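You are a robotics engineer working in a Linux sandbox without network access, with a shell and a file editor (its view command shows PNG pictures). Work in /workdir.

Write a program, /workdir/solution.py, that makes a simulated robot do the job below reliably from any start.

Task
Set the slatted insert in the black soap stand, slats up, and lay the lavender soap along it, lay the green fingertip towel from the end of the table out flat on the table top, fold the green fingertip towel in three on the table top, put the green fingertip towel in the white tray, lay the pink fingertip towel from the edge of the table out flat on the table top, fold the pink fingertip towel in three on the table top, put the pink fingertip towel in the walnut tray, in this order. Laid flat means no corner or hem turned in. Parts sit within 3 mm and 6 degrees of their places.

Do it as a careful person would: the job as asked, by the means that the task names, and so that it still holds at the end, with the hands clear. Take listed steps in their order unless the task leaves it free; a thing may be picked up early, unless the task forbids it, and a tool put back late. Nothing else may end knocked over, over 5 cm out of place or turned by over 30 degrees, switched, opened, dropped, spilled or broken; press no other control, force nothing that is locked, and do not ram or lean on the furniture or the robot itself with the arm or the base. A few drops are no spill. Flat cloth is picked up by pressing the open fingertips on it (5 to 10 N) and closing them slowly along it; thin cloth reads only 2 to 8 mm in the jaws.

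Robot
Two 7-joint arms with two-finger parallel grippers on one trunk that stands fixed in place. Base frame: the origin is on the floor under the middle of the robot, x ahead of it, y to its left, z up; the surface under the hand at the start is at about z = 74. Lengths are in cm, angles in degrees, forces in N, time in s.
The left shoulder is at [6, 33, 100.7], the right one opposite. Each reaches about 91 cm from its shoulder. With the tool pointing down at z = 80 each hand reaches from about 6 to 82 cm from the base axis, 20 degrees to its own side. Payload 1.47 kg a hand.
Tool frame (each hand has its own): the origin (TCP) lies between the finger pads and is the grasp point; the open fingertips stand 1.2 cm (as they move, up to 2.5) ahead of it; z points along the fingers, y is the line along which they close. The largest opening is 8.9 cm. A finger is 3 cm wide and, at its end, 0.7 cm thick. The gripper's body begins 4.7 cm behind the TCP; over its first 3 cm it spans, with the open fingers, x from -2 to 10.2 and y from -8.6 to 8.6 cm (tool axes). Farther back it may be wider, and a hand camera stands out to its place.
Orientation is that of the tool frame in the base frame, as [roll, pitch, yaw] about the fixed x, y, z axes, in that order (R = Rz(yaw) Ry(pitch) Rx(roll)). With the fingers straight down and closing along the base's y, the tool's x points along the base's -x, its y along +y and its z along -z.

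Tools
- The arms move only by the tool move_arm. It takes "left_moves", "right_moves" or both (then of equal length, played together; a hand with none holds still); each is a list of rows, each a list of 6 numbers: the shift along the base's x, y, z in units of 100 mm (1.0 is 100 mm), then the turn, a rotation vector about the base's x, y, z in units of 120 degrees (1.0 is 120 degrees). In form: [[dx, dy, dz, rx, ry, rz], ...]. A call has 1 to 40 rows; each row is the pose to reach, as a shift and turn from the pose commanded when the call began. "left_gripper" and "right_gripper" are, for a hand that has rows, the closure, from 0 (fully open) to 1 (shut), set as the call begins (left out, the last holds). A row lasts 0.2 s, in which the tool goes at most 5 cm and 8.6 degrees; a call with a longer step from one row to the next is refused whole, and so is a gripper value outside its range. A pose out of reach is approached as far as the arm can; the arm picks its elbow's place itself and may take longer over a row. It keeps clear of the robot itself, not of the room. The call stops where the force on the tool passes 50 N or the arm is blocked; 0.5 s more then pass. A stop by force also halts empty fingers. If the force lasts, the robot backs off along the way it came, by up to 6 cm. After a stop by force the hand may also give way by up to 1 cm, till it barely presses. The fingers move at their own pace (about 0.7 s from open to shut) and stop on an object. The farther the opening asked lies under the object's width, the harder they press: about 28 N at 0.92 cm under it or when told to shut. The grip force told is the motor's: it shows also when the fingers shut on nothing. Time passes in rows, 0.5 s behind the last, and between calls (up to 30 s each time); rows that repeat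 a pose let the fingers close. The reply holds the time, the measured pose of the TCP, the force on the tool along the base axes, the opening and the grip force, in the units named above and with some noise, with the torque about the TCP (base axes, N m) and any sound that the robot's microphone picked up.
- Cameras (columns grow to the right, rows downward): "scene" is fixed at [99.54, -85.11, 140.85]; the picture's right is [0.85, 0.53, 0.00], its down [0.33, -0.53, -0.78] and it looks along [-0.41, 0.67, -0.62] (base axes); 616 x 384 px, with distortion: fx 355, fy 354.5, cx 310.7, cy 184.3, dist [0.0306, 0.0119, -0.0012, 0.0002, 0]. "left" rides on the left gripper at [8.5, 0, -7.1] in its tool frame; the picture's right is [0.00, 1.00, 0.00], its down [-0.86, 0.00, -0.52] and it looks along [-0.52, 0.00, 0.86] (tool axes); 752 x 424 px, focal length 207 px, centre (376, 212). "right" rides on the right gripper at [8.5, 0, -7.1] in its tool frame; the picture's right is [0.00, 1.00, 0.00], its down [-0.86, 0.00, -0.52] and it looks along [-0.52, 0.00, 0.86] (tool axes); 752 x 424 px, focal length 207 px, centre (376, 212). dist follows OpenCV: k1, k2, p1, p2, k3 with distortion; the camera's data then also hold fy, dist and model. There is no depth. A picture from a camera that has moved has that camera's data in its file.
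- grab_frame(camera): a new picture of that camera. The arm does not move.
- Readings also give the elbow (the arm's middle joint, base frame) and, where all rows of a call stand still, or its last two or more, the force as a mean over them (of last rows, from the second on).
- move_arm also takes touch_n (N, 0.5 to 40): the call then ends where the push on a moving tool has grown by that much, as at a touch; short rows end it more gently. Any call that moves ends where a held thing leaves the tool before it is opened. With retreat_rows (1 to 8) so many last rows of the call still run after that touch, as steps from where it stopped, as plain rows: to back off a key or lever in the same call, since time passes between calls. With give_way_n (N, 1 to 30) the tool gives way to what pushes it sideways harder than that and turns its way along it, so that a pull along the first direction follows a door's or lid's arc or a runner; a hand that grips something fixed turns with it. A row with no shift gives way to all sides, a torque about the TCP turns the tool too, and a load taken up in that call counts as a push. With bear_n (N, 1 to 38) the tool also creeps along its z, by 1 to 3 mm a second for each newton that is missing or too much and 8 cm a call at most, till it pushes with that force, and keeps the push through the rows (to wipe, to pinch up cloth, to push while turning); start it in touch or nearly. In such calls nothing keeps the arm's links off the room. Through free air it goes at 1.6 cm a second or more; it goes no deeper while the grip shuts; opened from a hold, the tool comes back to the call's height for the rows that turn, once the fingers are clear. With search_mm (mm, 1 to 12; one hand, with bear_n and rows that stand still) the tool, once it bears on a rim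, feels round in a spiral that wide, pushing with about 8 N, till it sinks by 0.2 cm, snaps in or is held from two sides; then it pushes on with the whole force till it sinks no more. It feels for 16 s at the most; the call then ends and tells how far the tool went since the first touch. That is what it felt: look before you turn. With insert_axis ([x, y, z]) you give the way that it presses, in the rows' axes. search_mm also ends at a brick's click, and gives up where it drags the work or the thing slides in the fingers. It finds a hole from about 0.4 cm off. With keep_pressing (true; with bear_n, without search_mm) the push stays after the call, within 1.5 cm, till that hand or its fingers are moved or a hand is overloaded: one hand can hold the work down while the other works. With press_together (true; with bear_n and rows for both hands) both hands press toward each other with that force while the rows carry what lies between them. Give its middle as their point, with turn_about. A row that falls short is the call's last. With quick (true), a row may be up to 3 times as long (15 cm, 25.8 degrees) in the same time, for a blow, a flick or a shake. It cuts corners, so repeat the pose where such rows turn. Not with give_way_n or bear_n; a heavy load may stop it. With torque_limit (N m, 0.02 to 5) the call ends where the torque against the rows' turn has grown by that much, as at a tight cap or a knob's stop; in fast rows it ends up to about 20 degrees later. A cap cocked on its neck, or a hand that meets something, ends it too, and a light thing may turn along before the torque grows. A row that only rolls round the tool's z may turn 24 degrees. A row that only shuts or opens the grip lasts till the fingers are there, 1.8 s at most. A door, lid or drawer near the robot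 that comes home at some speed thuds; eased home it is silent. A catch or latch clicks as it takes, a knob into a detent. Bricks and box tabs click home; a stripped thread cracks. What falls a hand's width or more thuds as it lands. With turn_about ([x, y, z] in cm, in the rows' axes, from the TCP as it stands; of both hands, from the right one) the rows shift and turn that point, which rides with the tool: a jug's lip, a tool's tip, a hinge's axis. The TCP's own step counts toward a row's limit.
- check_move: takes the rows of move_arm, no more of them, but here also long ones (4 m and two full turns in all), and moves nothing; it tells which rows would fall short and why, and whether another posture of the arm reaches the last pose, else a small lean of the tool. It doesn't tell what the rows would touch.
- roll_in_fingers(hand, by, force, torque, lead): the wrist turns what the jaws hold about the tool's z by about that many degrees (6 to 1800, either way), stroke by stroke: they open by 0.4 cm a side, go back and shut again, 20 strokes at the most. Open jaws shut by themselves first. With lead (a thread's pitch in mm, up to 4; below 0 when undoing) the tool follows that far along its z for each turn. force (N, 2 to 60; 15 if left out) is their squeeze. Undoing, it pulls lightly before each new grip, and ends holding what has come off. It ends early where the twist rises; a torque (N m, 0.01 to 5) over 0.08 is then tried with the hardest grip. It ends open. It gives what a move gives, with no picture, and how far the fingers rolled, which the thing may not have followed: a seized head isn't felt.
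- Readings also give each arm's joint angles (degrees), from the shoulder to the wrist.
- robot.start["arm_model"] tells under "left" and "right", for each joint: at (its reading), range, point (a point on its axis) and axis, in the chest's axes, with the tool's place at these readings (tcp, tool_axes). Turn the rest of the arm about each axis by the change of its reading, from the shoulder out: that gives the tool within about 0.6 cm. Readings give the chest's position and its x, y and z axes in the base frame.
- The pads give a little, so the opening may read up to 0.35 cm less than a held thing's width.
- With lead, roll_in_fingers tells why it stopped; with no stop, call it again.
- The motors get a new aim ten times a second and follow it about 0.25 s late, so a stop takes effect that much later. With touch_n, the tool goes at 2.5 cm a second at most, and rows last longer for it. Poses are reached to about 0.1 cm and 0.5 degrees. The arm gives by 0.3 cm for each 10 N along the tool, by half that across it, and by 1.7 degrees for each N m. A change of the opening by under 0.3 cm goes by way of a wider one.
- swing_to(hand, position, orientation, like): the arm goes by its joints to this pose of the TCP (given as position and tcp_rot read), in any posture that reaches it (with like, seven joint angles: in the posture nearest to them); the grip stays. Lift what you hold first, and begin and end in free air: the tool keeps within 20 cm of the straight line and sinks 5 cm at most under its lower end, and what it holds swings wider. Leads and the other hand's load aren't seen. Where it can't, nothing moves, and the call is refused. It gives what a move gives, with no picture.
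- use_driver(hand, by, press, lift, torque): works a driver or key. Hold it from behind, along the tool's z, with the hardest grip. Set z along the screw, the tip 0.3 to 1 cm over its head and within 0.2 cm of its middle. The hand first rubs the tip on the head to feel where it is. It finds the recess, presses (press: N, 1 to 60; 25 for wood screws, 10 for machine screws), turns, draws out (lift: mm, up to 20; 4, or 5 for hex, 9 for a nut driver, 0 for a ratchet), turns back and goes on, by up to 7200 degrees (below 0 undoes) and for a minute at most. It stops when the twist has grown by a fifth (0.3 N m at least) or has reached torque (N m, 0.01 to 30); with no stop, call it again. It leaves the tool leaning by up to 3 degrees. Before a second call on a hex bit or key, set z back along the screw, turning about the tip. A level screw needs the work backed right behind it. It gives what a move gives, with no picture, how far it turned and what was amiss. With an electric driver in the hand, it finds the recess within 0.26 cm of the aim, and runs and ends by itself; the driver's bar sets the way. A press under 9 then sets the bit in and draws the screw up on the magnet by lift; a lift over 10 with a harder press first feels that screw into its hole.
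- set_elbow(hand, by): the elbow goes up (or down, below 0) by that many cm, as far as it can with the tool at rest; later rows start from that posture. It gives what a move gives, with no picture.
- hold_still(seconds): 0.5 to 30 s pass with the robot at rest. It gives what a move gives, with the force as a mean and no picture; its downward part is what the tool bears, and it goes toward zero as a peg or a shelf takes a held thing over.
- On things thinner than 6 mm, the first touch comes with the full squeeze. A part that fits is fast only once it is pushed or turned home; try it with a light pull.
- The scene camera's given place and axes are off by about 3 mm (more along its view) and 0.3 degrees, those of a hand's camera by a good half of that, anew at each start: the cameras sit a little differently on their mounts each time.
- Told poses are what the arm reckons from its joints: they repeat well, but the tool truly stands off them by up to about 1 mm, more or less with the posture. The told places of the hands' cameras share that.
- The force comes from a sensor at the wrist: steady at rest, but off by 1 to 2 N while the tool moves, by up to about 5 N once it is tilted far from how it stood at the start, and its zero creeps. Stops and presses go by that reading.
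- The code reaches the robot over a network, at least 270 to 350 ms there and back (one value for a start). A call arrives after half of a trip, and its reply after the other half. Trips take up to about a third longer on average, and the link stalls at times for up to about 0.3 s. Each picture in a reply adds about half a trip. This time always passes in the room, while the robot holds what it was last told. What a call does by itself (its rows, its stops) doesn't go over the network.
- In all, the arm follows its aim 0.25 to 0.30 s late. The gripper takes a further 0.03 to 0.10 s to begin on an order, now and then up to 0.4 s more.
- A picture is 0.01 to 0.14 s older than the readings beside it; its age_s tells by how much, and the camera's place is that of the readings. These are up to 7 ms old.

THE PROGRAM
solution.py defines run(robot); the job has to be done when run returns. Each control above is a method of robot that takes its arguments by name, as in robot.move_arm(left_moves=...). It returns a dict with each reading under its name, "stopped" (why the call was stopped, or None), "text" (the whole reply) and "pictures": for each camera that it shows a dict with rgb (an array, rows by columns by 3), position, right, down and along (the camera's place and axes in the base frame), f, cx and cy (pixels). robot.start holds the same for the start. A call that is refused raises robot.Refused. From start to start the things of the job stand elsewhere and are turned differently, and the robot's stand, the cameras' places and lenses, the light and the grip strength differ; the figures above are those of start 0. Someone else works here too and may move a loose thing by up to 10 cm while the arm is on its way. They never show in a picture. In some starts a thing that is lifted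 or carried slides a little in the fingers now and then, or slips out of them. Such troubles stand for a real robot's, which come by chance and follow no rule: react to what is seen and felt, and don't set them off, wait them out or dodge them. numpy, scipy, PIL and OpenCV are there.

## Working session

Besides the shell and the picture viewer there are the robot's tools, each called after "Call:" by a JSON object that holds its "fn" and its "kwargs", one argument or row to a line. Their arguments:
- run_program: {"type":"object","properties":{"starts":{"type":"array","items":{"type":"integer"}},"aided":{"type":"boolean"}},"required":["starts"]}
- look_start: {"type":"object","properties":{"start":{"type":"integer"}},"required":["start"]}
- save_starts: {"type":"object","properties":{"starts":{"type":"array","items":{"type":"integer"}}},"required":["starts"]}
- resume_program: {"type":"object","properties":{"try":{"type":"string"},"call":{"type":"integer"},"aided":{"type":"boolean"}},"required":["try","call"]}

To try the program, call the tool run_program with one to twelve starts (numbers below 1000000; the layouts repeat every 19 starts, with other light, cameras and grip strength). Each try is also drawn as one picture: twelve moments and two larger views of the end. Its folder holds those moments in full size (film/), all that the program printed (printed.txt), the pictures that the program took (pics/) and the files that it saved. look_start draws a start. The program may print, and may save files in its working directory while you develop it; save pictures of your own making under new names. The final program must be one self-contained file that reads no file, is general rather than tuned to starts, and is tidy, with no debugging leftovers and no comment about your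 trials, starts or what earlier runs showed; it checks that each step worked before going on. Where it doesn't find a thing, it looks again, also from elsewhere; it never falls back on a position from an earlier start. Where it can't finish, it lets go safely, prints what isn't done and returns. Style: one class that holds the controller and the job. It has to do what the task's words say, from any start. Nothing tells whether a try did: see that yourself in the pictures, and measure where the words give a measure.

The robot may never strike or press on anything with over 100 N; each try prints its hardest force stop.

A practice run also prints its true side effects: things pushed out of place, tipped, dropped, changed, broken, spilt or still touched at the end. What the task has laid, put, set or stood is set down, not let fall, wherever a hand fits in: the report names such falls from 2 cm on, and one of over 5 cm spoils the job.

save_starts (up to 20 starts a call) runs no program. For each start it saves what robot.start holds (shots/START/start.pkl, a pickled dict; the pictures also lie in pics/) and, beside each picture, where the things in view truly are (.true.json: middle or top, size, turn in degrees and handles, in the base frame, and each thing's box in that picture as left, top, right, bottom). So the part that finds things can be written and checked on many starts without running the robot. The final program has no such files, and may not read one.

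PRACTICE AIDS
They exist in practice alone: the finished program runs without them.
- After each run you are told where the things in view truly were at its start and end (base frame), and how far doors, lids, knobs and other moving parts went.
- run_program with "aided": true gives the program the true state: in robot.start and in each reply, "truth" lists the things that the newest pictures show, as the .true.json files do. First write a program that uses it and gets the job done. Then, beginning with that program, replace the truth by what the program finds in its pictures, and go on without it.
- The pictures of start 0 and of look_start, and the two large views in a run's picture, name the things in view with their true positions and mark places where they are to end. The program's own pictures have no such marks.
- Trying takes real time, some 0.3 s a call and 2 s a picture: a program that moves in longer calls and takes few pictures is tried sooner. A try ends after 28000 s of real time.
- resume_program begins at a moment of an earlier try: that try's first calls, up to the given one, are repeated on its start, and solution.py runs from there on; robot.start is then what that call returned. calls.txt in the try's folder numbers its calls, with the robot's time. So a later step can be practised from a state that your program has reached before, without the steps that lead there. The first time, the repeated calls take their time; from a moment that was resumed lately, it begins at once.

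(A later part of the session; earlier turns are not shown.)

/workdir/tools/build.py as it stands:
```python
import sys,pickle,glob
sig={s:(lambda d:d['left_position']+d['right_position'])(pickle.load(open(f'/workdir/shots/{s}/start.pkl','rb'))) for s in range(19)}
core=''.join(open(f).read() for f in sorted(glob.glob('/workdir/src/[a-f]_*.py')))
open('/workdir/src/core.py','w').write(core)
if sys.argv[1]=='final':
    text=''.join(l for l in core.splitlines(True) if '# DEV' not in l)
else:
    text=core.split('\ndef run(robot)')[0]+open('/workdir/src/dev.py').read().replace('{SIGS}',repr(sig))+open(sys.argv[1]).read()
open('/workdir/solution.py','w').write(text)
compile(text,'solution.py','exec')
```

Call:
{"fn": "run_program", "kwargs": {
  "starts": [1,5,12,14,2,4,9,11,13,16],
  "aided": true
}}

```text
start 1: the program ran to its end; ended at 245 s after 114 calls; force stops 0; side effects: none; picture: runs/056_start1/film.png
truly, at the start (base frame, cm): slatted insert middle [58.0, -18.4, 74.8], turned 95.0 degrees; lavender soap middle [72.3, 10.1, 75.1], turned 106.0 degrees; fingertip towel middle [63.7, 25.3, 76.5], its own corners [[68.6, 24.5, 74.3], [63.5, 16.4, 74.3], [56.8, 17.4, 74.3], [71.7, 29.6, 74.3]], 23% lying open; table top top [70.0, -30.5, 74.0], turned -90.0 degrees; tray white top [51.9, -54.0, 74.6], turned 0.0 degrees; fingertip towel middle [40.0, 23.2, 76.0], its own corners [[43.3, 30.8, 74.3], [49.0, 22.9, 74.3], [28.0, 18.2, 74.3], [41.1, 28.4, 76.7]], 34% lying open; tray walnut top [49.9, -34.3, 74.6], turned -5.0 degrees; walnut tray middle [49.9, -34.3, 75.3], turned -5.0 degrees; soap stand middle [67.0, -8.5, 74.9], turned -90.0 degrees; white tray middle [51.9, -54.0, 75.3], turned 0.0 degrees
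truly, at the end (base frame, cm): slatted insert middle [67.1, -8.4, 75.8], turned 90.0 degrees; lavender soap middle [66.9, -8.4, 77.8], turned -90.0 degrees; fingertip towel middle [63.7, 25.3, 76.5], its own corners [[68.6, 24.5, 74.3], [63.5, 16.4, 74.3], [56.8, 17.4, 74.3], [71.7, 29.6, 74.3]], 23% lying open; table top top [70.0, -30.5, 74.0], turned -90.0 degrees; tray white top [51.9, -54.0, 74.6], turned 0.0 degrees; fingertip towel middle [40.0, 23.2, 76.0], its own corners [[43.3, 30.8, 74.3], [49.0, 22.9, 74.3], [28.0, 18.2, 74.3], [41.1, 28.4, 76.7]], 34% lying open; tray walnut top [49.9, -34.3, 74.6], turned -5.0 degrees; walnut tray middle [49.9, -34.3, 75.3], turned -5.0 degrees; soap stand middle [67.0, -8.5, 74.9], turned -90.0 degrees; white tray middle [51.9, -54.0, 75.3], turned 0.0 degrees
dropped soap [-3.46  1.32 -5.83] [-6.    1.93  2.1 ]
True slides 1 seatings 3 plans 13 sweeps 1

start 5: the program ran to its end; ended at 197 s after 99 calls; force stops 0; side effects: none; picture: runs/056_start5/film.png
truly, at the start (base frame, cm): slatted insert middle [61.6, 18.2, 74.8], turned -45.0 degrees; lavender soap middle [76.0, 10.2, 75.1], turned 77.0 degrees; fingertip towel middle [63.7, 35.3, 76.5], its own corners [[68.6, 34.5, 74.3], [63.5, 26.4, 74.3], [56.8, 27.4, 74.3], [71.7, 39.6, 74.3]], 23% lying open; table top top [70.0, -20.5, 74.0], turned -90.0 degrees; tray white top [52.7, -42.6, 74.6], turned 3.0 degrees; fingertip towel middle [40.0, 33.2, 76.0], its own corners [[43.3, 40.8, 74.3], [49.0, 32.9, 74.3], [28.0, 28.2, 74.3], [41.1, 38.4, 76.7]], 34% lying open; tray walnut top [50.4, -22.9, 74.6], turned 7.0 degrees; walnut tray middle [50.4, -22.9, 75.3], turned 7.0 degrees; soap stand middle [67.0, 1.5, 74.9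], turned -90.0 degrees
truly, at the end (base frame, cm): slatted insert middle [66.9, 1.6, 75.8], turned -90.0 degrees; lavender soap middle [66.9, 1.5, 77.8], turned -90.0 degrees; fingertip towel middle [63.7, 35.3, 76.5], its own corners [[68.6, 34.5, 74.3], [63.5, 26.4, 74.3], [56.8, 27.4, 74.3], [71.7, 39.6, 74.3]], 23% lying open; table top top [70.0, -20.5, 74.0], turned -90.0 degrees; tray white top [52.7, -42.6, 74.6], turned 3.0 degrees; fingertip towel middle [40.0, 33.2, 76.0], its own corners [[43.3, 40.8, 74.3], [49.0, 32.9, 74.3], [28.0, 28.2, 74.3], [41.1, 38.4, 76.7]], 34% lying open; tray walnut top [50.4, -22.9, 74.6], turned 7.0 degrees; walnut tray middle [50.4, -22.9, 75.3], turned 7.0 degrees; white tray middle [52.7, -42.6, 75.3], turned 3.0 degrees; soap stand middle [67.0, 1.5, 74.9], turned -90.0 degrees
dropped soap [ 3.34  0.99 -9.85] [6.78 0.09 2.1 ]
True slides 2 seatings 2 plans 13 sweeps 1

start 12: the program ran to its end; ended at 190 s after 93 calls; force stops 0; side effects: none; picture: runs/056_start12/film.png
truly, at the start (base frame, cm): slatted insert middle [51.0, 7.0, 74.8], turned 7.0 degrees; lavender soap middle [53.0, -10.3, 75.1], turned -43.0 degrees; fingertip towel middle [58.7, 30.4, 76.5], its own corners [[63.5, 29.6, 74.3], [58.5, 21.5, 74.3], [51.8, 22.4, 74.3], [66.7, 34.7, 74.3]], 23% lying open; table top top [65.0, -25.5, 74.0], turned -90.0 degrees; tray white top [41.5, -48.8, 74.6], turned -1.0 degrees; fingertip towel middle [35.0, 28.2, 76.0], its own corners [[38.3, 35.8, 74.3], [44.0, 27.9, 74.3], [23.0, 23.2, 74.3], [36.1, 33.5, 76.7]], 34% lying open; tray walnut top [44.6, -27.6, 74.6], turned 9.0 degrees; soap stand middle [62.0, -3.5, 74.9], turned -90.0 degrees; walnut tray middle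 [44.6, -27.6, 75.3], turned 9.0 degrees
truly, at the end (base frame, cm): slatted insert middle [61.7, -3.3, 75.8], turned -93.0 degrees; lavender soap middle [61.6, -3.3, 77.8], turned 86.0 degrees; fingertip towel middle [58.7, 30.4, 76.5], its own corners [[63.5, 29.6, 74.3], [58.5, 21.5, 74.3], [51.8, 22.4, 74.3], [66.7, 34.7, 74.3]], 23% lying open; table top top [65.0, -25.5, 74.0], turned -90.0 degrees; tray white top [41.5, -48.8, 74.6], turned -1.0 degrees; fingertip towel middle [35.0, 28.2, 76.0], its own corners [[38.3, 35.8, 74.3], [44.0, 27.9, 74.3], [23.0, 23.2, 74.3], [36.1, 33.5, 76.7]], 34% lying open; tray walnut top [44.6, -27.6, 74.6], turned 9.0 degrees; walnut tray middle [44.6, -27.6, 75.3], turned 9.0 degrees; soap stand middle [61.6, -3.3, 74.9], turned -93.0 degrees; white tray middle [41.5, -48.8, 75.3], turned -1.0 degrees
dropped soap [ 3.18 -0.17 -2.55] [ 5.3  -0.51  2.1 ]
True slides 1 seatings 3 plans 10 sweeps 1

start 14: the program ran to its end; ended at 329 s after 164 calls; force stops 0; side effects: none; picture: runs/056_start14/film.png
truly, at the start (base frame, cm): slatted insert middle [67.2, 23.1, 74.8], turned -61.0 degrees; lavender soap middle [71.4, -10.4, 75.1], turned 173.0 degrees; fingertip towel middle [63.7, 40.4, 76.5], its own corners [[68.5, 39.6, 74.3], [63.5, 31.5, 74.3], [56.8, 32.4, 74.3], [71.7, 44.7, 74.3]], 23% lying open; table top top [70.0, -15.5, 74.0], turned -90.0 degrees; tray white top [51.9, -36.3, 74.6], turned -9.0 degrees; fingertip towel middle [40.0, 38.2, 76.0], its own corners [[43.3, 45.8, 74.3], [49.0, 37.9, 74.3], [28.0, 33.2, 74.3], [41.1, 43.5, 76.7]], 34% lying open; tray walnut top [47.8, -16.2, 74.6], turned -5.0 degrees; walnut tray middle [47.8, -16.2, 75.3], turned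 -5.0 degrees; soap stand middle [67.0, 6.5, 74.9], turned -90.0 degrees; white tray middle [51.9, -36.3, 75.3], turned -9.0 degrees
truly, at the end (base frame, cm): slatted insert middle [67.0, 6.4, 75.8], turned -90.0 degrees; lavender soap middle [67.1, 6.5, 77.8], turned -90.0 degrees; fingertip towel middle [63.7, 40.4, 76.5], its own corners [[68.5, 39.6, 74.3], [63.5, 31.5, 74.3], [56.8, 32.4, 74.3], [71.7, 44.7, 74.3]], 23% lying open; table top top [70.0, -15.5, 74.0], turned -90.0 degrees; tray white top [51.9, -36.3, 74.6], turned -9.0 degrees; fingertip towel middle [40.0, 38.2, 76.0], its own corners [[43.3, 45.8, 74.3], [49.0, 37.9, 74.3], [28.0, 33.2, 74.3], [41.1, 43.5, 76.7]], 34% lying open; tray walnut top [47.8, -16.2, 74.6], turned -5.0 degrees; walnut tray middle [47.8, -16.2, 75.3], turned -5.0 degrees; white tray middle [51.9, -36.3, 75.3], turned -9.0 degrees; soap stand middle [67.0, 6.5, 74.9], turned -90.0 degrees
dropped soap [ 3.12  1.12 -0.81] [5.89 1.39 2.1 ]
True slides 2 seatings 6 plans 17 sweeps 1

start 2: the program ran to its end; ended at 190 s after 86 calls; force stops 0; side effects: none; picture: runs/056_start2/film.png
truly, at the start (base frame, cm): slatted insert middle [55.8, 15.3, 74.8], turned 2.0 degrees; lavender soap middle [61.6, -9.9, 75.1], turned 27.0 degrees; fingertip towel middle [63.7, 35.3, 76.6], its own corners [[68.6, 34.6, 74.3], [63.5, 26.5, 74.3], [57.0, 27.3, 74.3], [71.7, 39.7, 74.3]], 23% lying open; table top top [70.0, -20.5, 74.0], turned -90.0 degrees; tray white top [51.9, -42.3, 74.6], turned -2.0 degrees; fingertip towel middle [45.8, 35.6, 75.8], its own corners [[48.6, 43.1, 74.3], [54.6, 33.4, 74.2], [33.9, 33.1, 74.3], [46.8, 40.4, 77.2]], 37% lying open; tray walnut top [50.4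, -24.0, 74.6], turned -5.0 degrees; walnut tray middle [50.4, -24.0, 75.3], turned -5.0 degrees; soap stand middle [67.0, 1.5, 74.9], turned -90.0 degrees; white tray middle [51.9, -42.3, 75.3], turned -2.0 degrees
truly, at the end (base frame, cm): slatted insert middle [66.8, 1.4, 75.8], turned 89.0 degrees; lavender soap middle [66.8, 1.5, 77.8], turned 89.0 degrees; fingertip towel middle [63.7, 35.3, 76.6], its own corners [[68.6, 34.6, 74.3], [63.5, 26.5, 74.3], [57.0, 27.3, 74.3], [71.7, 39.7, 74.3]], 23% lying open; table top top [70.0, -20.5, 74.0], turned -90.0 degrees; tray white top [51.9, -42.3, 74.6], turned -2.0 degrees; fingertip towel middle [45.8, 35.6, 75.8], its own corners [[48.6, 43.1, 74.3], [54.6, 33.4, 74.2], [33.9, 33.1, 74.3], [46.8, 40.4, 77.2]], 37% lying open; tray walnut top [50.4, -24.0, 74.6], turned -5.0 degrees; walnut tray middle [50.4, -24.0, 75.3], turned -5.0 degrees; white tray middle [51.9, -42.3, 75.3], turned -2.0 degrees; soap stand middle [66.7, 1.5, 74.9], turned -91.0 degrees
dropped insert [-4.71 -2.34 -0.12] [-5.33 -2.01  1.9 ]
True slides 1 seatings 3 plans 8 sweeps 0

start 4: the program ran to its end; ended at 218 s after 110 calls; force stops 0; side effects: none; picture: runs/056_start4/film.png
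truly, at the start (base frame, cm): slatted insert middle [50.8, 7.8, 74.8], turned 95.0 degrees; lavender soap middle [73.0, -6.9, 75.1], turned 41.0 degrees; fingertip towel middle [58.7, 30.4, 76.5], its own corners [[63.5, 29.6, 74.3], [58.5, 21.5, 74.3], [51.8, 22.4, 74.3], [66.7, 34.7, 74.3]], 23% lying open; table top top [65.0, -25.5, 74.0], turned -90.0 degrees; tray white top [44.0, -47.4, 74.6], turned 5.0 degrees; fingertip towel middle [35.0, 28.2, 76.0], its own corners [[38.3, 35.8, 74.3], [44.0, 27.9, 74.3], [23.0, 23.2, 74.3], [36.1, 33.5, 76.7]], 34% lying open; tray walnut top [42.4, -28.3, 74.6], turned 3.0 degrees; walnut tray middle [42.4, -28.3, 75.3], turned 3.0 degrees; soap stand middle [62.0, -3.5, 74.9], turned -90.0 degrees; white tray middle [44.0, -47.4, 75.3], turned 5.0 degrees
truly, at the end (base frame, cm): slatted insert middle [62.0, -3.6, 75.8], turned 89.0 degrees; lavender soap middle [62.0, -3.5, 77.8], turned 89.0 degrees; fingertip towel middle [58.7, 30.4, 76.5], its own corners [[63.5, 29.6, 74.3], [58.5, 21.5, 74.3], [51.8, 22.4, 74.3], [66.7, 34.7, 74.3]], 23% lying open; table top top [65.0, -25.5, 74.0], turned -90.0 degrees; tray white top [44.0, -47.4, 74.6], turned 5.0 degrees; fingertip towel middle [35.0, 28.2, 76.0], its own corners [[38.3, 35.8, 74.3], [44.0, 27.9, 74.3], [23.0, 23.2, 74.3], [36.1, 33.5, 76.7]], 34% lying open; tray walnut top [42.4, -28.3, 74.6], turned 3.0 degrees; walnut tray middle [42.4, -28.3, 75.3], turned 3.0 degrees; white tray middle [44.0, -47.4, 75.3], turned 5.0 degrees; soap stand middle [62.1, -3.5, 74.9], turned -90.0 degrees
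dropped insert [-3.86 -1.6   3.74] [-5.59 -1.69  1.9 ]
True slides 2 seatings 4 plans 11 sweeps 0

start 9: the program ran to its end; ended at 173 s after 81 calls; force stops 0; side effects: none; picture: runs/056_start9/film.png
truly, at the start (base frame, cm): slatted insert middle [63.8, 15.3, 74.8], turned -13.0 degrees; lavender soap middle [71.7, -13.3, 75.1], turned 40.0 degrees; fingertip towel middle [63.7, 35.3, 76.5], its own corners [[68.6, 34.5, 74.3], [63.5, 26.4, 74.3], [56.8, 27.4, 74.3], [71.7, 39.6, 74.3]], 23% lying open; table top top [70.0, -20.5, 74.0], turned -90.0 degrees; tray white top [51.9, -44.0, 74.6], turned 1.0 degrees; fingertip towel middle [40.0, 33.2, 76.0], its own corners [[43.3, 40.8, 74.3], [49.0, 32.9, 74.3], [28.0, 28.2, 74.3], [41.1, 38.4, 76.7]], 34% lying open; tray walnut top [48.5, -25.0, 74.6], turned 0.0 degrees; white tray middle [51.9, -44.0, 75.3], turned 1.0 degrees; blue pyjama top middle [67.4, -75.0, 76.9], its own corners (two of the hem, then the upper outer ends) [[72.2, -77.0, 74.2], [65.6, -76.4, 74.1], [58.8, -77.0, 74.1], [73.9, -71.2, 74.1]], the middle of its top edge [61.9, -73.5, 76.2], 20% lying open; soap stand middle [67.0, 1.5, 74.9], turned -90.0 degrees
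truly, at the end (base frame, cm): slatted insert middle [67.0, 1.4, 75.8], turned -90.0 degrees; lavender soap middle [67.0, 1.3, 77.8], turned 90.0 degrees; fingertip towel middle [63.7, 35.3, 76.5], its own corners [[68.6, 34.5, 74.3], [63.5, 26.4, 74.3], [56.8, 27.4, 74.3], [71.7, 39.6, 74.3]], 23% lying open; table top top [70.0, -20.5, 74.0], turned -90.0 degrees; tray white top [51.9, -44.0, 74.6], turned 1.0 degrees; fingertip towel middle [40.0, 33.2, 76.0], its own corners [[43.3, 40.8, 74.3], [49.0, 32.9, 74.3], [28.0, 28.2, 74.3], [41.1, 38.4, 76.7]], 34% lying open; tray walnut top [48.5, -25.0, 74.6], turned 0.0 degrees; walnut tray middle [48.5, -25.0, 75.3], turned 0.0 degrees; white tray middle [51.9, -44.0, 75.3], turned 1.0 degrees; soap stand middle [67.0, 1.5, 74.9], turned -90.0 degrees
dropped insert [-4.16  0.75  5.41] [-5.59  0.07  1.8 ]
True slides 1 seatings 2 plans 9 sweeps 0

start 11: the program ran to its end; ended at 166 s after 84 calls; force stops 0; side effects: none; picture: runs/056_start11/film.png
truly, at the start (base frame, cm): slatted insert middle [52.8, 18.9, 74.8], turned 79.0 degrees; lavender soap middle [52.6, -2.9, 75.1], turned -159.0 degrees; fingertip towel middle [58.7, 40.4, 76.5], its own corners [[63.5, 39.6, 74.3], [58.5, 31.5, 74.3], [51.8, 32.4, 74.3], [66.7, 44.7, 74.3]], 23% lying open; table top top [65.0, -15.5, 74.0], turned -90.0 degrees; tray white top [48.6, -38.6, 74.6], turned -2.0 degrees; fingertip towel middle [35.0, 38.2, 76.0], its own corners [[38.3, 45.8, 74.3], [44.0, 37.9, 74.3], [23.0, 33.2, 74.3], [36.1, 43.5, 76.7]], 34% lying open; tray walnut top [45.7, -18.3, 74.6], turned 2.0 degrees; walnut tray middle [45.7, -18.3, 75.3], turned 2.0 degrees; soap stand middle [62.0, 6.5, 74.9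], turned -90.0 degrees
truly, at the end (base frame, cm): slatted insert middle [61.9, 6.6, 75.8], turned 90.0 degrees; lavender soap middle [61.9, 6.6, 77.8], turned -90.0 degrees; fingertip towel middle [58.7, 40.4, 76.5], its own corners [[63.5, 39.6, 74.3], [58.5, 31.5, 74.3], [51.8, 32.4, 74.3], [66.7, 44.7, 74.3]], 23% lying open; table top top [65.0, -15.5, 74.0], turned -90.0 degrees; tray white top [48.6, -38.6, 74.6], turned -2.0 degrees; fingertip towel middle [35.0, 38.2, 76.0], its own corners [[38.3, 45.8, 74.3], [44.0, 37.9, 74.3], [23.0, 33.2, 74.3], [36.1, 43.5, 76.7]], 34% lying open; tray walnut top [45.7, -18.3, 74.6], turned 2.0 degrees; walnut tray middle [45.7, -18.3, 75.3], turned 2.0 degrees; white tray middle [48.6, -38.6, 75.3], turned -2.0 degrees; soap stand middle [62.0, 6.5, 74.9], turned -90.0 degrees
dropped insert [3.53 1.58 5.85] [3.56 1.56 2.6 ]
True slides 0 seatings 4 plans 8 sweeps 0

start 13: the program ran to its end; ended at 222 s after 110 calls; force stops 0; side effects: none; picture: runs/056_start13/film.png
truly, at the start (base frame, cm): slatted insert middle [51.4, -2.8, 74.8], turned 54.0 degrees; lavender soap middle [72.5, -16.0, 75.1], turned 63.0 degrees; fingertip towel middle [58.7, 20.4, 76.5], its own corners [[63.6, 19.6, 74.3], [58.5, 11.5, 74.3], [51.8, 12.4, 74.3], [66.7, 24.7, 74.3]], 23% lying open; table top top [65.0, -35.5, 74.0], turned -90.0 degrees; tray white top [43.8, -57.6, 74.6], turned -6.0 degrees; fingertip towel middle [38.4, 18.2, 75.9], its own corners [[40.2, 25.7, 74.3], [48.4, 17.7, 74.3], [26.0, 14.1, 74.3], [39.1, 23.3, 75.8]], 36% lying open; tray walnut top [44.0, -37.6, 74.6], turned 6.0 degrees; walnut tray middle [44.0, -37.6, 75.3], turned 6.0 degrees; soap stand middle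 [62.0, -13.5, 74.9], turned -90.0 degrees; white tray middle [43.8, -57.6, 75.3], turned -6.0 degrees
truly, at the end (base frame, cm): slatted insert middle [62.1, -13.4, 75.8], turned 90.0 degrees; lavender soap middle [62.0, -13.5, 77.8], turned 89.0 degrees; fingertip towel middle [58.7, 20.4, 76.5], its own corners [[63.6, 19.6, 74.3], [58.5, 11.5, 74.3], [51.8, 12.4, 74.3], [66.7, 24.7, 74.3]], 23% lying open; table top top [65.0, -35.5, 74.0], turned -90.0 degrees; tray white top [43.8, -57.6, 74.6], turned -6.0 degrees; fingertip towel middle [38.4, 18.2, 75.9], its own corners [[40.2, 25.7, 74.3], [48.4, 17.7, 74.3], [26.0, 14.1, 74.3], [39.1, 23.3, 75.8]], 36% lying open; tray walnut top [44.0, -37.6, 74.6], turned 6.0 degrees; walnut tray middle [44.0, -37.6, 75.3], turned 6.0 degrees; soap stand middle [62.0, -13.5, 74.9], turned -90.0 degrees
dropped insert [ 3.96 -1.56  7.69] [ 4.04 -1.53  2.8 ]
True slides 3 seatings 3 plans 11 sweeps 0

start 16: the program ran to its end; ended at 134 s after 63 calls; force stops 0; side effects: none; picture: runs/056_start16/film.png
truly, at the start (base frame, cm): slatted insert middle [57.8, 4.4, 74.8], turned -104.0 degrees; lavender soap middle [71.4, -23.4, 75.1], turned -45.0 degrees; fingertip towel middle [63.7, 25.4, 76.5], its own corners [[68.5, 24.6, 74.3], [63.5, 16.5, 74.3], [56.8, 17.4, 74.3], [71.7, 29.7, 74.3]], 23% lying open; table top top [70.0, -30.5, 74.0], turned -90.0 degrees; tray white top [49.0, -53.4, 74.6], turned -8.0 degrees; fingertip towel middle [44.2, 26.4, 76.0], its own corners [[47.2, 34.3, 74.3], [53.9, 25.6, 74.3], [31.8, 23.1, 74.3], [45.5, 31.4, 75.5]], 35% lying open; tray walnut top [47.3, -31.2, 74.6], turned -5.0 degrees; white tray middle [49.0, -53.4, 75.3], turned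 -8.0 degrees; blue pyjama top middle [67.4, -84.9, 76.9], its own corners (two of the hem, then the upper outer ends) [[72.2, -86.9, 74.2], [65.7, -86.4, 74.1], [58.9, -87.0, 74.1], [73.9, -81.2, 74.1]], the middle of its top edge [61.9, -83.5, 76.2], 20% lying open
truly, at the end (base frame, cm): slatted insert middle [67.0, -8.6, 75.8], turned -90.0 degrees; lavender soap middle [67.1, -8.6, 77.8], turned 90.0 degrees; fingertip towel middle [63.7, 25.4, 76.5], its own corners [[68.5, 24.6, 74.3], [63.5, 16.5, 74.3], [56.8, 17.4, 74.3], [71.7, 29.7, 74.3]], 23% lying open; table top top [70.0, -30.5, 74.0], turned -90.0 degrees; tray white top [49.0, -53.4, 74.6], turned -8.0 degrees; fingertip towel middle [44.2, 26.4, 76.0], its own corners [[47.2, 34.3, 74.3], [53.9, 25.6, 74.3], [31.8, 23.1, 74.3], [45.5, 31.4, 75.5]], 35% lying open; tray walnut top [47.3, -31.2, 74.6], turned -5.0 degrees; walnut tray middle [47.3, -31.2, 75.3], turned -5.0 degrees; soap stand middle [67.0, -8.5, 74.9], turned -90.0 degrees; white tray middle [49.0, -53.4, 75.3], turned -8.0 degrees
dropped insert [-4.75 -2.59 -1.02] [-5.88 -1.93  1.8 ]
True slides 1 seatings 2 plans 6 sweeps 0
```

```bash
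cd /workdir && python3 tools/build.py final && cp solution.py final_v7.py && cp -r src src_v7 && wc -l solution.py && grep -n "DEV\|log(" solution.py | head; awk 'length>130' solution.py | wc -l; python3 -m pyflakes solution.py 2>&1 | head; python3 -c "import ast;ast.parse(open('solution.py').read());print('ok')"
```

```text
986 solution.py
259:        log = np.log(cv2.remap(image, pixels, None, cv2.INTER_LINEAR, borderValue=[np.nan] * 3) + 4)
653:            faults[k] = max(sharp[k] - 100, 0) / 12 + abs(angle[k] - 91) / 40 + np.log(max(uneven, 0.015) / 0.015)
0
python3.13: No module named pyflakes
ok
```

```bash
cd /workdir && sed -n 1,420p solution.py
```

```text
"""Sets up the soap stand, then lays out, folds and puts away the two fingertip towels."""
import contextlib
import itertools

import cv2
import numpy as np
from scipy import ndimage
from scipy.spatial.transform import Rotation

HANDS = ("left", "right")
SIDE = {"left": 1, "right": -1}
SHOULDER = {"left": np.array([6.0, 33.0, 100.7]), "right": np.array([6.0, -33.0, 100.7])}
TABLE = 74.0      # height of the table top
TIP = 2.45        # the shut fingertips stand this far ahead of the TCP
JAWS = 8.88       # largest opening
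REACH = 63.0      # largest stretch of an arm, see Job.stretch_of
LONG, SHORT = 30.0, 27.0    # sides of a towel

# Length, width, height and the radius of the edges.
SHAPE = {"stand": (11.6, 7.1, 1.8, 0.3), "insert": (10.0, 5.6, 1.7, 0.05), "soap": (6.8, 4.2, 2.2, 0.6),
         "walnut tray": (34.5, 14.5, 2.6, 0.3), "white tray": (34.5, 14.5, 2.6, 0.3)}
# Height of a part's foot in the stand, and of the fingertips over its foot when it is gripped.
SEAT = {"insert": 1.0, "soap": 2.7}
GRIP = {"insert": 0.7, "soap": 0.45}
# Tints (log R/G, log B/G, log G) against the wood of the table, and how far they spread.
TINT = {"stand": ((-0.19, 0.36, -0.65), (0.1, 0.18, 0.6)), "soap": ((-0.09, 0.62, 0.08), (0.09, 0.16, 0.4)),
        "walnut tray": ((0.04, 0.22, -0.55), (0.2, 0.12, 0.27)), "white tray": ((-0.22, 0.39, 0.55), (0.1, 0.18, 0.45))}
CLOTH = {"green": np.array([-0.38, 0.15, -0.22]), "pink": np.array([0.04, 0.33, 0.05])}
TRAY = {"green": "white tray", "pink": "walnut tray"}
# Places (x, y) and pitch of the left and the right hand for a look over the whole table.
VIEWPOINTS = (((50, 20, 25), (47, -30, 10)), ((44, 12, 10), (52, -42, 25)), ((54, 0, 25), (45, -55, 10)))


def unit(v):
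    return np.asarray(v, float) / max(np.linalg.norm(v), 1e-9)


def distance(a, b):
    return np.linalg.norm(np.asarray(a)[..., :2] - np.asarray(b)[..., :2], axis=-1)


def heading(v):
    return np.degrees(np.arctan2(v[1], v[0]))


def direction(angle):
    return np.array([np.cos(np.radians(angle)), np.sin(np.radians(angle))])


def wrap(angle, period=360.0):
    return (angle + period / 2) % period - period / 2


def turn(axis, angle):
    return Rotation.from_rotvec(np.radians(angle) * np.asarray(axis, float)).as_matrix()


def box_corners(place, length, width):
    along, across = length / 2 * direction(place[2]), width / 2 * direction(place[2] + 90)
    return place[:2] + np.array([along - across, along + across, across - along, -along - across])


def outside(points, place, length, width):
    """How far the points lie outside a rectangle; below zero inside it."""
    offset = points - place[:2]
    return np.maximum(np.abs(offset @ direction(place[2])) - length / 2, np.abs(offset @ direction(place[2] + 90)) - width / 2)


class Job:
    """The controller and the job.

    A pose is (x, y, height of the fingertips over the table, yaw, pitch, roll); a place is (x, y, heading).
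    """

    def __init__(self, robot):
        self.robot = robot
        self.state = robot.start
        self.stance = {h: np.array([SIDE[h] * 180.0, 0, 0]) for h in HANDS}    # yaw, pitch and roll, with whole turns kept
        self.holding = set()
        self.places = {}
        self.bounds = None     # near edge, right end and left end of the table
        self.middle = None     # middle of the free part of the table
        self.shading = None    # x, y and brightness of points on the towel seen last

    # ------------------------------------------------------------------ moving

    def call(self, name, **args):
        """Works a control, keeps its readings and tells if an arm has met the room."""
        reply = getattr(self.robot, name)(**args)
        for line in reply["text"].splitlines():
            if "leant on" in line or "blocked" in line:
                print("Warning:", line)
        if "left_position" in reply:
            self.state = reply
        return reply

    def frame(self, hand):
        return (np.array(self.state[hand + "_position"], float),
                Rotation.from_euler("xyz", self.state[hand + "_tcp_rot"], degrees=True).as_matrix())

    def pose(self, hand):
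        position, axes = self.frame(hand)
        return np.r_[position + TIP * axes[:, 2] - [0, 0, TABLE], self.stance[hand]]

    def gap(self, hand):
        return self.state[hand + "_finger_gap"]

    @staticmethod
    def axes_of(pose):
        return Rotation.from_euler("ZYX", np.r_[pose[3:], 0][:3], degrees=True).as_matrix() @ np.diag([-1.0, 1, -1])

    @staticmethod
    def stretch_of(hand, pose, axes):
        """How far the shoulder is from the wrist's bend when the fingertips are at this pose."""
        arm = np.add(pose[:3], [0, 0, TABLE]) - (24.7 + TIP) * axes[:, 2] - SHOULDER[hand]
        along = arm @ axes[:, 2]
        return np.hypot(along, np.sqrt(max(arm @ arm - along ** 2, 0)) - 7.6)

    def tool_frame(self, hand, pose):
        """The TCP and the tool's axes for a pose; the tool leans outward as far as the reach needs."""
        tip, axes = pose[:3] + [0, 0, TABLE], self.axes_of(pose)
        if self.stretch_of(hand, pose, axes) > REACH:
            across = unit(np.cross(tip - SHOULDER[hand], [0, 0, 1]))
            low, high = 0.0, 50.0
            for _ in range(10):
                lean = (low + high) / 2
                low, high = (lean, high) if self.stretch_of(hand, pose, turn(across, lean) @ axes) > REACH else (low, lean)
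            axes = turn(across, high) @ axes
        return tip - TIP * axes[:, 2], axes

    def rows_for(self, routes, speed):
        """Cuts routes into rows: for each row and hand the TCP, the tool's axes and the stance."""
        last = {h: self.pose(h) for h in routes}
        before = {h: self.frame(h) for h in routes}
        rows = []
        for leg in zip(*routes.values()):
            goal = {h: np.r_[point, last[h][len(point):]] for h, point in zip(routes, leg)}
            steps = int(max(max(np.linalg.norm((goal[h] - last[h])[:3]) / (0.2 * speed),
                                np.linalg.norm((goal[h] - last[h])[3:]) / 8.3) for h in routes)) + 1
            for share in np.arange(1, steps + 1) / steps:
                pose = {h: last[h] + share * (goal[h] - last[h]) for h in routes}
                after = {h: self.tool_frame(h, pose[h]) for h in routes}
                shift = {h: after[h][0] - before[h][0] for h in routes}
                spin = {h: Rotation.from_matrix(after[h][1] @ before[h][1].T).as_rotvec(degrees=True) for h in routes}
                parts = int(max(max(np.linalg.norm(shift[h]) / 4.95, np.linalg.norm(spin[h]) / 8.5) for h in routes)) + 1
                rows += [{h: (before[h][0] + part * shift[h], turn(spin[h], part) @ before[h][1], pose[h][3:]) for h in routes}
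                         for part in np.arange(1, parts + 1) / parts]
                before = after
            last = goal
        return rows

    def move(self, routes, speed=24.0, opening=None, **options):
        """Moves the hands together through their poses (what a pose leaves out stays). True if they got there."""
        rows = self.rows_for(routes, speed)
        origin = {h: self.frame(h) for h in routes}
        for first in range(0, len(rows), 40):
            batch, args = rows[first:first + 40], dict(options)
            for h in routes:
                args[h + "_moves"] = [((row[h][0] - origin[h][0]) / 10).tolist()
                                      + (Rotation.from_matrix(row[h][1] @ origin[h][1].T).as_rotvec(degrees=True) / 120).tolist()
                                      for row in batch]
                if opening is not None and h not in self.holding:
                    args[h + "_gripper"] = float(np.clip(1 - opening / JAWS, 0, 1))
            reply = self.call("move_arm", **args)
            origin = batch[-1]
            short = reply["stopped"] or "approached as far" in reply["text"]
            if short:
                origin = min(batch, key=lambda row: sum(np.linalg.norm(row[h][0] - self.frame(h)[0])
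                                                        + 10 * np.linalg.norm(row[h][1] - self.frame(h)[1]) for h in routes))
            self.stance.update({h: origin[h][2] for h in routes})
            if short:
                return False
        return True

    def jaws(self, hands, opening, rows=3, **options):
        for h in hands:
            options[h + "_moves"] = [[0.0] * 6] * rows
            if opening is not None:
                options[h + "_gripper"] = float(np.clip(1 - opening / JAWS, 0, 1))
        self.call("move_arm", **options)

    def release(self, hands, opening):
        self.jaws(hands, opening)
        self.holding -= set(hands)

    def travel(self, goals, opening=None, clear=10.0):
        """Takes hands to their goals by way of a clear height; other empty hands go out of the way."""
        goals = {h: goals.get(h) or self.parked(h) for h in HANDS if h in goals or h not in self.holding}
        for attempt in range(2):
            wound_up = (any(abs(self.state[h + "_joint angles"][2]) > 60 for h in HANDS)
                        or self.bounds and self.state["left_elbow"][1] > max(self.bounds[2] + 8, 35.5))
            if (attempt or wound_up) and not self.holding:
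                self.take_posture()
            routes = {}
            for h, goal in goals.items():
                now = self.pose(h)
                rise = max(now[2], clear) if distance(now, goal) > 3 else now[2]
                routes[h] = [[*now[:2], rise], [*goal[:2], max(goal[2], min(rise, clear)), *np.r_[goal[3:], 0, 0][:3]], goal]
            if self.move(routes, opening=opening):
                return True
            if self.holding:
                break
        return False

    def least_x(self, hand):
        """How far ahead a raised hand keeps, or its elbow would swing out past the table's end, where a wall may be."""
        return max(42, 72 - self.bounds[2]) if hand == "left" else 34

    def parked(self, hand):
        y = np.clip(self.middle[1] + SIDE[hand] * 38, -60, self.bounds[2] - 3)
        return [max(42, self.least_x(hand)), y, 25, SIDE[hand] * 180, 0]

    @staticmethod
    def yaw_for(hand, closing, near=205):
        """The yaw at which the jaws close along this heading."""
        near *= SIDE[hand]
        return near + wrap(closing - 90 - near, 180)

    def take_posture(self):
        """Brings both arms into an elbow-up posture with the wrists mid-range."""
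        for h in sorted(HANDS, key=lambda h: SIDE[h] * self.pose(h)[1]):
            rise = 18 - self.pose(h)[2]
            if rise > 1:
                self.call("move_arm", **{h + "_moves": [[0, 0, rise * k / 50, 0, 0, 0] for k in range(1, 6)]})
            with contextlib.suppress(self.robot.Refused):
                self.call("swing_to", hand=h, position=[44.0, SIDE[h] * 22.0, 104.0], orientation=[180.0, 0.0, 0.0],
                          like=[16, -18, 0, 125, 0, 73, 16])
                self.stance[h] = np.array([SIDE[h] * 180.0, 0, 0])

    # ------------------------------------------------------------------ seeing

    def picture(self, hand):
        return dict(self.call("grab_frame", camera=hand)["pictures"][hand], gap=self.gap(hand))

    @staticmethod
    def project(picture, points):
        rays = np.asarray(points, float) - picture["position"]
        depth = np.maximum(rays @ picture["along"], 1e-3)
        x, y = rays @ picture["right"] / depth, rays @ picture["down"] / depth
        if "dist" in picture:
            k1, k2, p1, p2, k3 = picture["dist"]
            r = x * x + y * y
            gain = 1 + r * (k1 + r * (k2 + r * k3))
            x, y = x * gain + 2 * p1 * x * y + p2 * (r + 2 * x * x), y * gain + p1 * (r + 2 * y * y) + 2 * p2 * x * y
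        pixels = [picture["cx"] - 0.5 + picture["f"] * x, picture["cy"] - 0.5 + picture.get("fy", picture["f"]) * y]
        return np.clip(np.stack(pixels, -1), -1e4, 1e4).astype(np.float32)

    def top_view(self, picture, centre, half, height, cell):
        """A map of the picture at one height: each cell's place and its tint against the wood (NaN where unseen)."""
        image = cv2.GaussianBlur(picture["rgb"].astype(np.float32), (0, 0), 0.7)
        rows, columns = np.indices(image.shape[:2])
        down, aside = (rows - picture["cy"]) / picture["f"], np.abs(columns - picture["cx"]) / picture["f"]
        inner = picture["gap"] / 24 - 0.03
        fingers = (down > 0.03 + picture["gap"] / 80) & (aside > inner) & (aside < inner + 0.1 + down)
        image[fingers | (down > 0.7)] = np.nan
        steps = np.arange(-half, half, cell)
        xy = np.stack(np.meshgrid(centre[0] + steps, centre[1] + steps, indexing="ij"), -1)
        pixels = self.project(picture, np.dstack([xy, np.full(xy.shape[:2], TABLE + height)]))
        log = np.log(cv2.remap(image, pixels, None, cv2.INTER_LINEAR, borderValue=[np.nan] * 3) + 4)
        tint = np.stack([log[..., 0] - log[..., 1], log[..., 2] - log[..., 1], log[..., 1]], -1)
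        wood = np.array([0.24, -0.42, 0.0])
        for radius in (0.2, 0.1):
            alike = (distance(tint, wood) < radius) & (tint[..., 2] > 3.8)
            wood = np.median(tint[alike], axis=0) if alike.any() else wood
        return xy, tint - wood

    def on_table(self, xy):
        near, right, left = self.bounds
        return (xy[..., 0] > near + 0.2) & (xy[..., 1] > right) & (xy[..., 1] < left - 0.2)

    def off(self, xy, thing):
        return outside(xy, self.places[thing], *SHAPE[thing][:2])

    def measure_table(self, pictures):
        found = []
        for picture in pictures:
            xy, tint = self.top_view(picture, (60, -25), 95, 0, 0.25)
            wood = ndimage.binary_opening((distance(tint, [0, 0]) < 0.17) & (tint[..., 2] > -0.8), iterations=2)
            labels = ndimage.label(wood)[0]
            wood = labels == np.argmax(np.bincount(labels[wood], minlength=1))
            near = np.percentile(xy[wood.argmax(0)[wood.any(0)], 0, 0], 12)
            found.append((near, *np.percentile(xy[wood][:, 1], [0.2, 99.8])))
        found = np.array(found)
        self.bounds = found[:, 0].mean(), found[:, 1].min(), found[:, 2].max()

    def find(self, picture, thing, centre, half, foot=0.0):
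        """Where a thing is roughly, and how clearly it shows: the insert by its slots, the others by their tint."""
        length, width, height, _ = SHAPE[thing]
        xy, tint = self.top_view(picture, centre, half, foot + 0.7 * height, 0.25)
        tint[..., 2] = np.maximum(tint[..., 2], -1.5 if thing == "insert" else -0.7)
        if thing == "insert":
            like = 2 * np.minimum(tint[..., 2], 0.3)
        else:
            like = np.clip(2.5 * np.exp(-0.5 * np.sum(((tint - TINT[thing][0]) / TINT[thing][1]) ** 2, -1)) - 0.45, 0, 1)
        like = np.float32(np.nan_to_num(like) * self.on_table(xy))
        steps = np.arange(-int(2.3 * length) - 9, int(2.3 * length) + 10) * 0.25
        grid = np.stack(np.meshgrid(steps, steps, indexing="ij"), -1)
        best = (0.0, np.r_[centre[:2], 0])
        for angle in range(-90, 90, 5):
            out, aside = outside(grid, np.array([0, 0, angle]), length, width), grid @ direction(angle + 90)
            masks = [(out < 0, (out > 0.3) & (out < 2))]
            if thing == "insert":
                masks = [((out < 0) & (np.abs(aside - slat) < 0.3), (out < 0) & (np.abs(aside - slot) < 0.25))
                         for slot, slat in ((-1.57, -0.78), (0, -0.78), (0, 0.78), (1.57, 0.78))]
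            score = np.min([cv2.filter2D(like, -1, more / more.sum() - less / less.sum(), borderType=cv2.BORDER_CONSTANT)
                            for more, less in masks], axis=0)
            k = np.unravel_index(np.argmax(score), score.shape)
            if score[k] > best[0]:
                best = (score[k], np.r_[xy[k], angle])
        return best

    @staticmethod
    def blocks(thing):
        """A thing's shape as convex point clouds: one rounded box, or the insert's four slats."""
        length, width, height, radius = SHAPE[thing]
        boxes = [(0, width, 0)]
        if thing == "insert":
            boxes = [(y, 0.9, 0.9) for y in np.linspace(0.45 - width / 2, width / 2 - 0.45, 4)]
        ball = radius * np.array([unit(v) for v in itertools.product(range(-2, 3), repeat=3)])
        cores = [itertools.product((radius - length / 2, length / 2 - radius), (y - w / 2 + radius, y + w / 2 - radius),
                                   (foot + radius, height - radius)) for y, w, foot in boxes]
        return [(np.array(list(core))[:, None] + ball).reshape(-1, 3) for core in cores]

    def fit(self, picture, thing, place, foot=0.0, span=(1.2, 0.7, 9)):
        """Refines a place until the thing's outline lies on the picture's edges. Gives the edges' strength too."""
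        rgb = picture["rgb"].astype(np.float32)
        colours = np.sqrt(rgb + 4) @ np.float32([[1, -1, 0], [0, -1, 1], [0.15, 0.15, 0.15]]).T
        if thing == "stand":    # its rim glints, so only the step from grey inside to wood outside counts
            colours = 0.05 * (rgb[..., 0] - rgb[..., 2])

        def pixels(points, places):
            c, s = direction(places[:, 2:3])
            return self.project(picture, np.stack([places[:, :1] + c * points[:, 0] - s * points[:, 1],
                                                   places[:, 1:2] + s * points[:, 0] + c * points[:, 1],
                                                   0 * c + points[:, 2] + TABLE + foot], -1))

        for blur, scale in ((1.6, 1), (0.8, 0.3), (0.8, 0.08)):
            points, normals = [], []
            for block in self.blocks(thing):
                seen = pixels(block, place[None])[0]
                hull = cv2.convexHull(seen, returnPoints=False)[:, 0]
                for a, b in zip(hull, np.roll(hull, -1)):
                    count = min(round(distance(seen[a], seen[b]) / 3), 60)
                    points += [block[a] + (block[b] - block[a]) * (k + 0.5) / count for k in range(count)]
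                    normals += [unit(seen[b] - seen[a])[::-1] * [1.5 * blur, -1.5 * blur]] * count
            trials = np.array(list(itertools.product(*(np.linspace(-1, 1, n) for n in (17, 13, 9))))) * span * scale
            places = place + trials @ turn([0, 0, 1], place[2]).T
            at, normals = pixels(np.array(points), places), np.float32(normals)
            image = cv2.GaussianBlur(colours, (0, 0), blur)
            jump = cv2.remap(image, at + normals, None, cv2.INTER_LINEAR) - cv2.remap(image, at - normals, None, cv2.INTER_LINEAR)
            score = np.sqrt(np.maximum(jump, 0) if thing == "stand" else np.linalg.norm(jump, axis=-1)).mean(1)
            place = places[np.argmax(score)]
        return score.max(), place

    def fit_afresh(self, picture, thing, rough, foot=0.0):
        """Fits a thing from a rough place; the insert also from one slat to either side, since its slats look alike."""
        aside = np.r_[1.57 * direction(rough[2] + 90), 0]
        fits = [self.fit(picture, thing, rough + slats * aside, foot) for slats in ((-1, 0, 1) if thing == "insert" else (0,))]
        return max(fits, key=lambda pair: pair[0])

    def measure(self, picture, thing, place, foot=0.0, span=(0.8, 0.4, 4)):
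        """A thing's place with its height fitted too, since the camera sits a little off its told place."""
        fits = [self.fit(picture, thing, place, foot + rise, span) for rise in np.arange(-0.6, 0.95, 0.15)]
        return max(fits, key=lambda pair: pair[0])[1]

    def outline(self, picture, colour, centre, half=34, height=0.4):
        """The rim of a towel as an anticlockwise ring of points 0.25 cm apart, or None."""
        xy, tint = self.top_view(picture, centre, half, height, 0.1)
        own = CLOTH[colour]
        share = tint[..., :2] @ own[:2] / (own[:2] @ own[:2])
        aside = np.abs(tint[..., :2] @ unit([-own[1], own[0]]))
        mask = ((share > 0.5) & (share < 1.6) & (aside < 0.15) & (tint[..., 2] > -1.4)
                & (tint[..., 0] + tint[..., 2] < own[0] + own[2] + 0.42) & self.on_table(xy))
        if colour == "pink":
            mask &= (self.off(xy, "walnut tray") > 3) | (tint @ [1, 1, 0.25] > 0.27)
        mask = cv2.morphologyEx(mask.astype(np.uint8), cv2.MORPH_OPEN, np.ones((5, 5), np.uint8))
        contour = max(cv2.findContours(mask, cv2.RETR_EXTERNAL, cv2.CHAIN_APPROX_NONE)[0], key=cv2.contourArea, default=None)
        if contour is None or cv2.contourArea(contour) < 6000:
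            return None
        inner = cv2.erode(mask, np.ones((13, 13), np.uint8)) > 0
        self.shading = np.c_[xy[inner], cv2.blur(np.nan_to_num(tint[..., 2]), (7, 7))[inner]]
        ring = ndimage.gaussian_filter1d(xy[contour[:, 0, 1], contour[:, 0, 0]], 2, axis=0, mode="wrap")
        if cv2.contourArea(ring.astype(np.float32), oriented=True) < 0:
            ring = ring[::-1]
        run = np.r_[0, np.cumsum(distance(ring[1:], ring[:-1]))]
        return np.stack([np.interp(np.arange(0, run[-1], 0.25), run, ring[:, k]) for k in range(2)], -1)

    def look_around(self, *things):
        """Finds things or towels from high over the table, from other viewpoints if need be."""
        missing = list(things)
        for spots in VIEWPOINTS:
            self.travel({h: [x, y, 38, SIDE[h] * 180, pitch] for h, (x, y, pitch) in zip(HANDS, spots)}, JAWS)
            pictures = [self.picture(h) for h in HANDS]
            if self.bounds is None:
                self.measure_table(pictures)
            for thing in list(missing):
                if thing == "pink" and "walnut tray" in missing:    # the two are alike in tint, so the tray comes first
                    continue
                if thing in CLOTH:
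                    rings = [self.outline(p, thing, (60, -10), 65, 1.0) for p in pictures]
                    seen = [(self.area(ring) * 10, ring) for ring in rings if ring is not None]
                else:
                    seen = [self.find(p, thing, (60, -20), 62) for p in pictures]
                score, place = max(seen, key=lambda pair: pair[0], default=(0, None))
                if score > 0.55:
                    self.places[thing] = place
                    missing.remove(thing)
            if not missing:
                return
        raise LookupError("cannot find: " + ", ".join(missing))

    def find_free_area(self, other=None):
        """The middle of the table's free part: between the trays and the other towel, before the stand."""
        right = max(box_corners(self.places[t], *SHAPE[t][:2])[:, 1].max() for t in ("walnut tray", "white tray"))
        left = self.places[other][:, 1].min() if other else self.bounds[2]
        self.middle = np.array([self.bounds[0] + 17.5, right + np.clip((left - right) / 2, 17.5, 21)])

    # ------------------------------------------------------------------ the soap stand

    def approach_for(self, hand, place):
```

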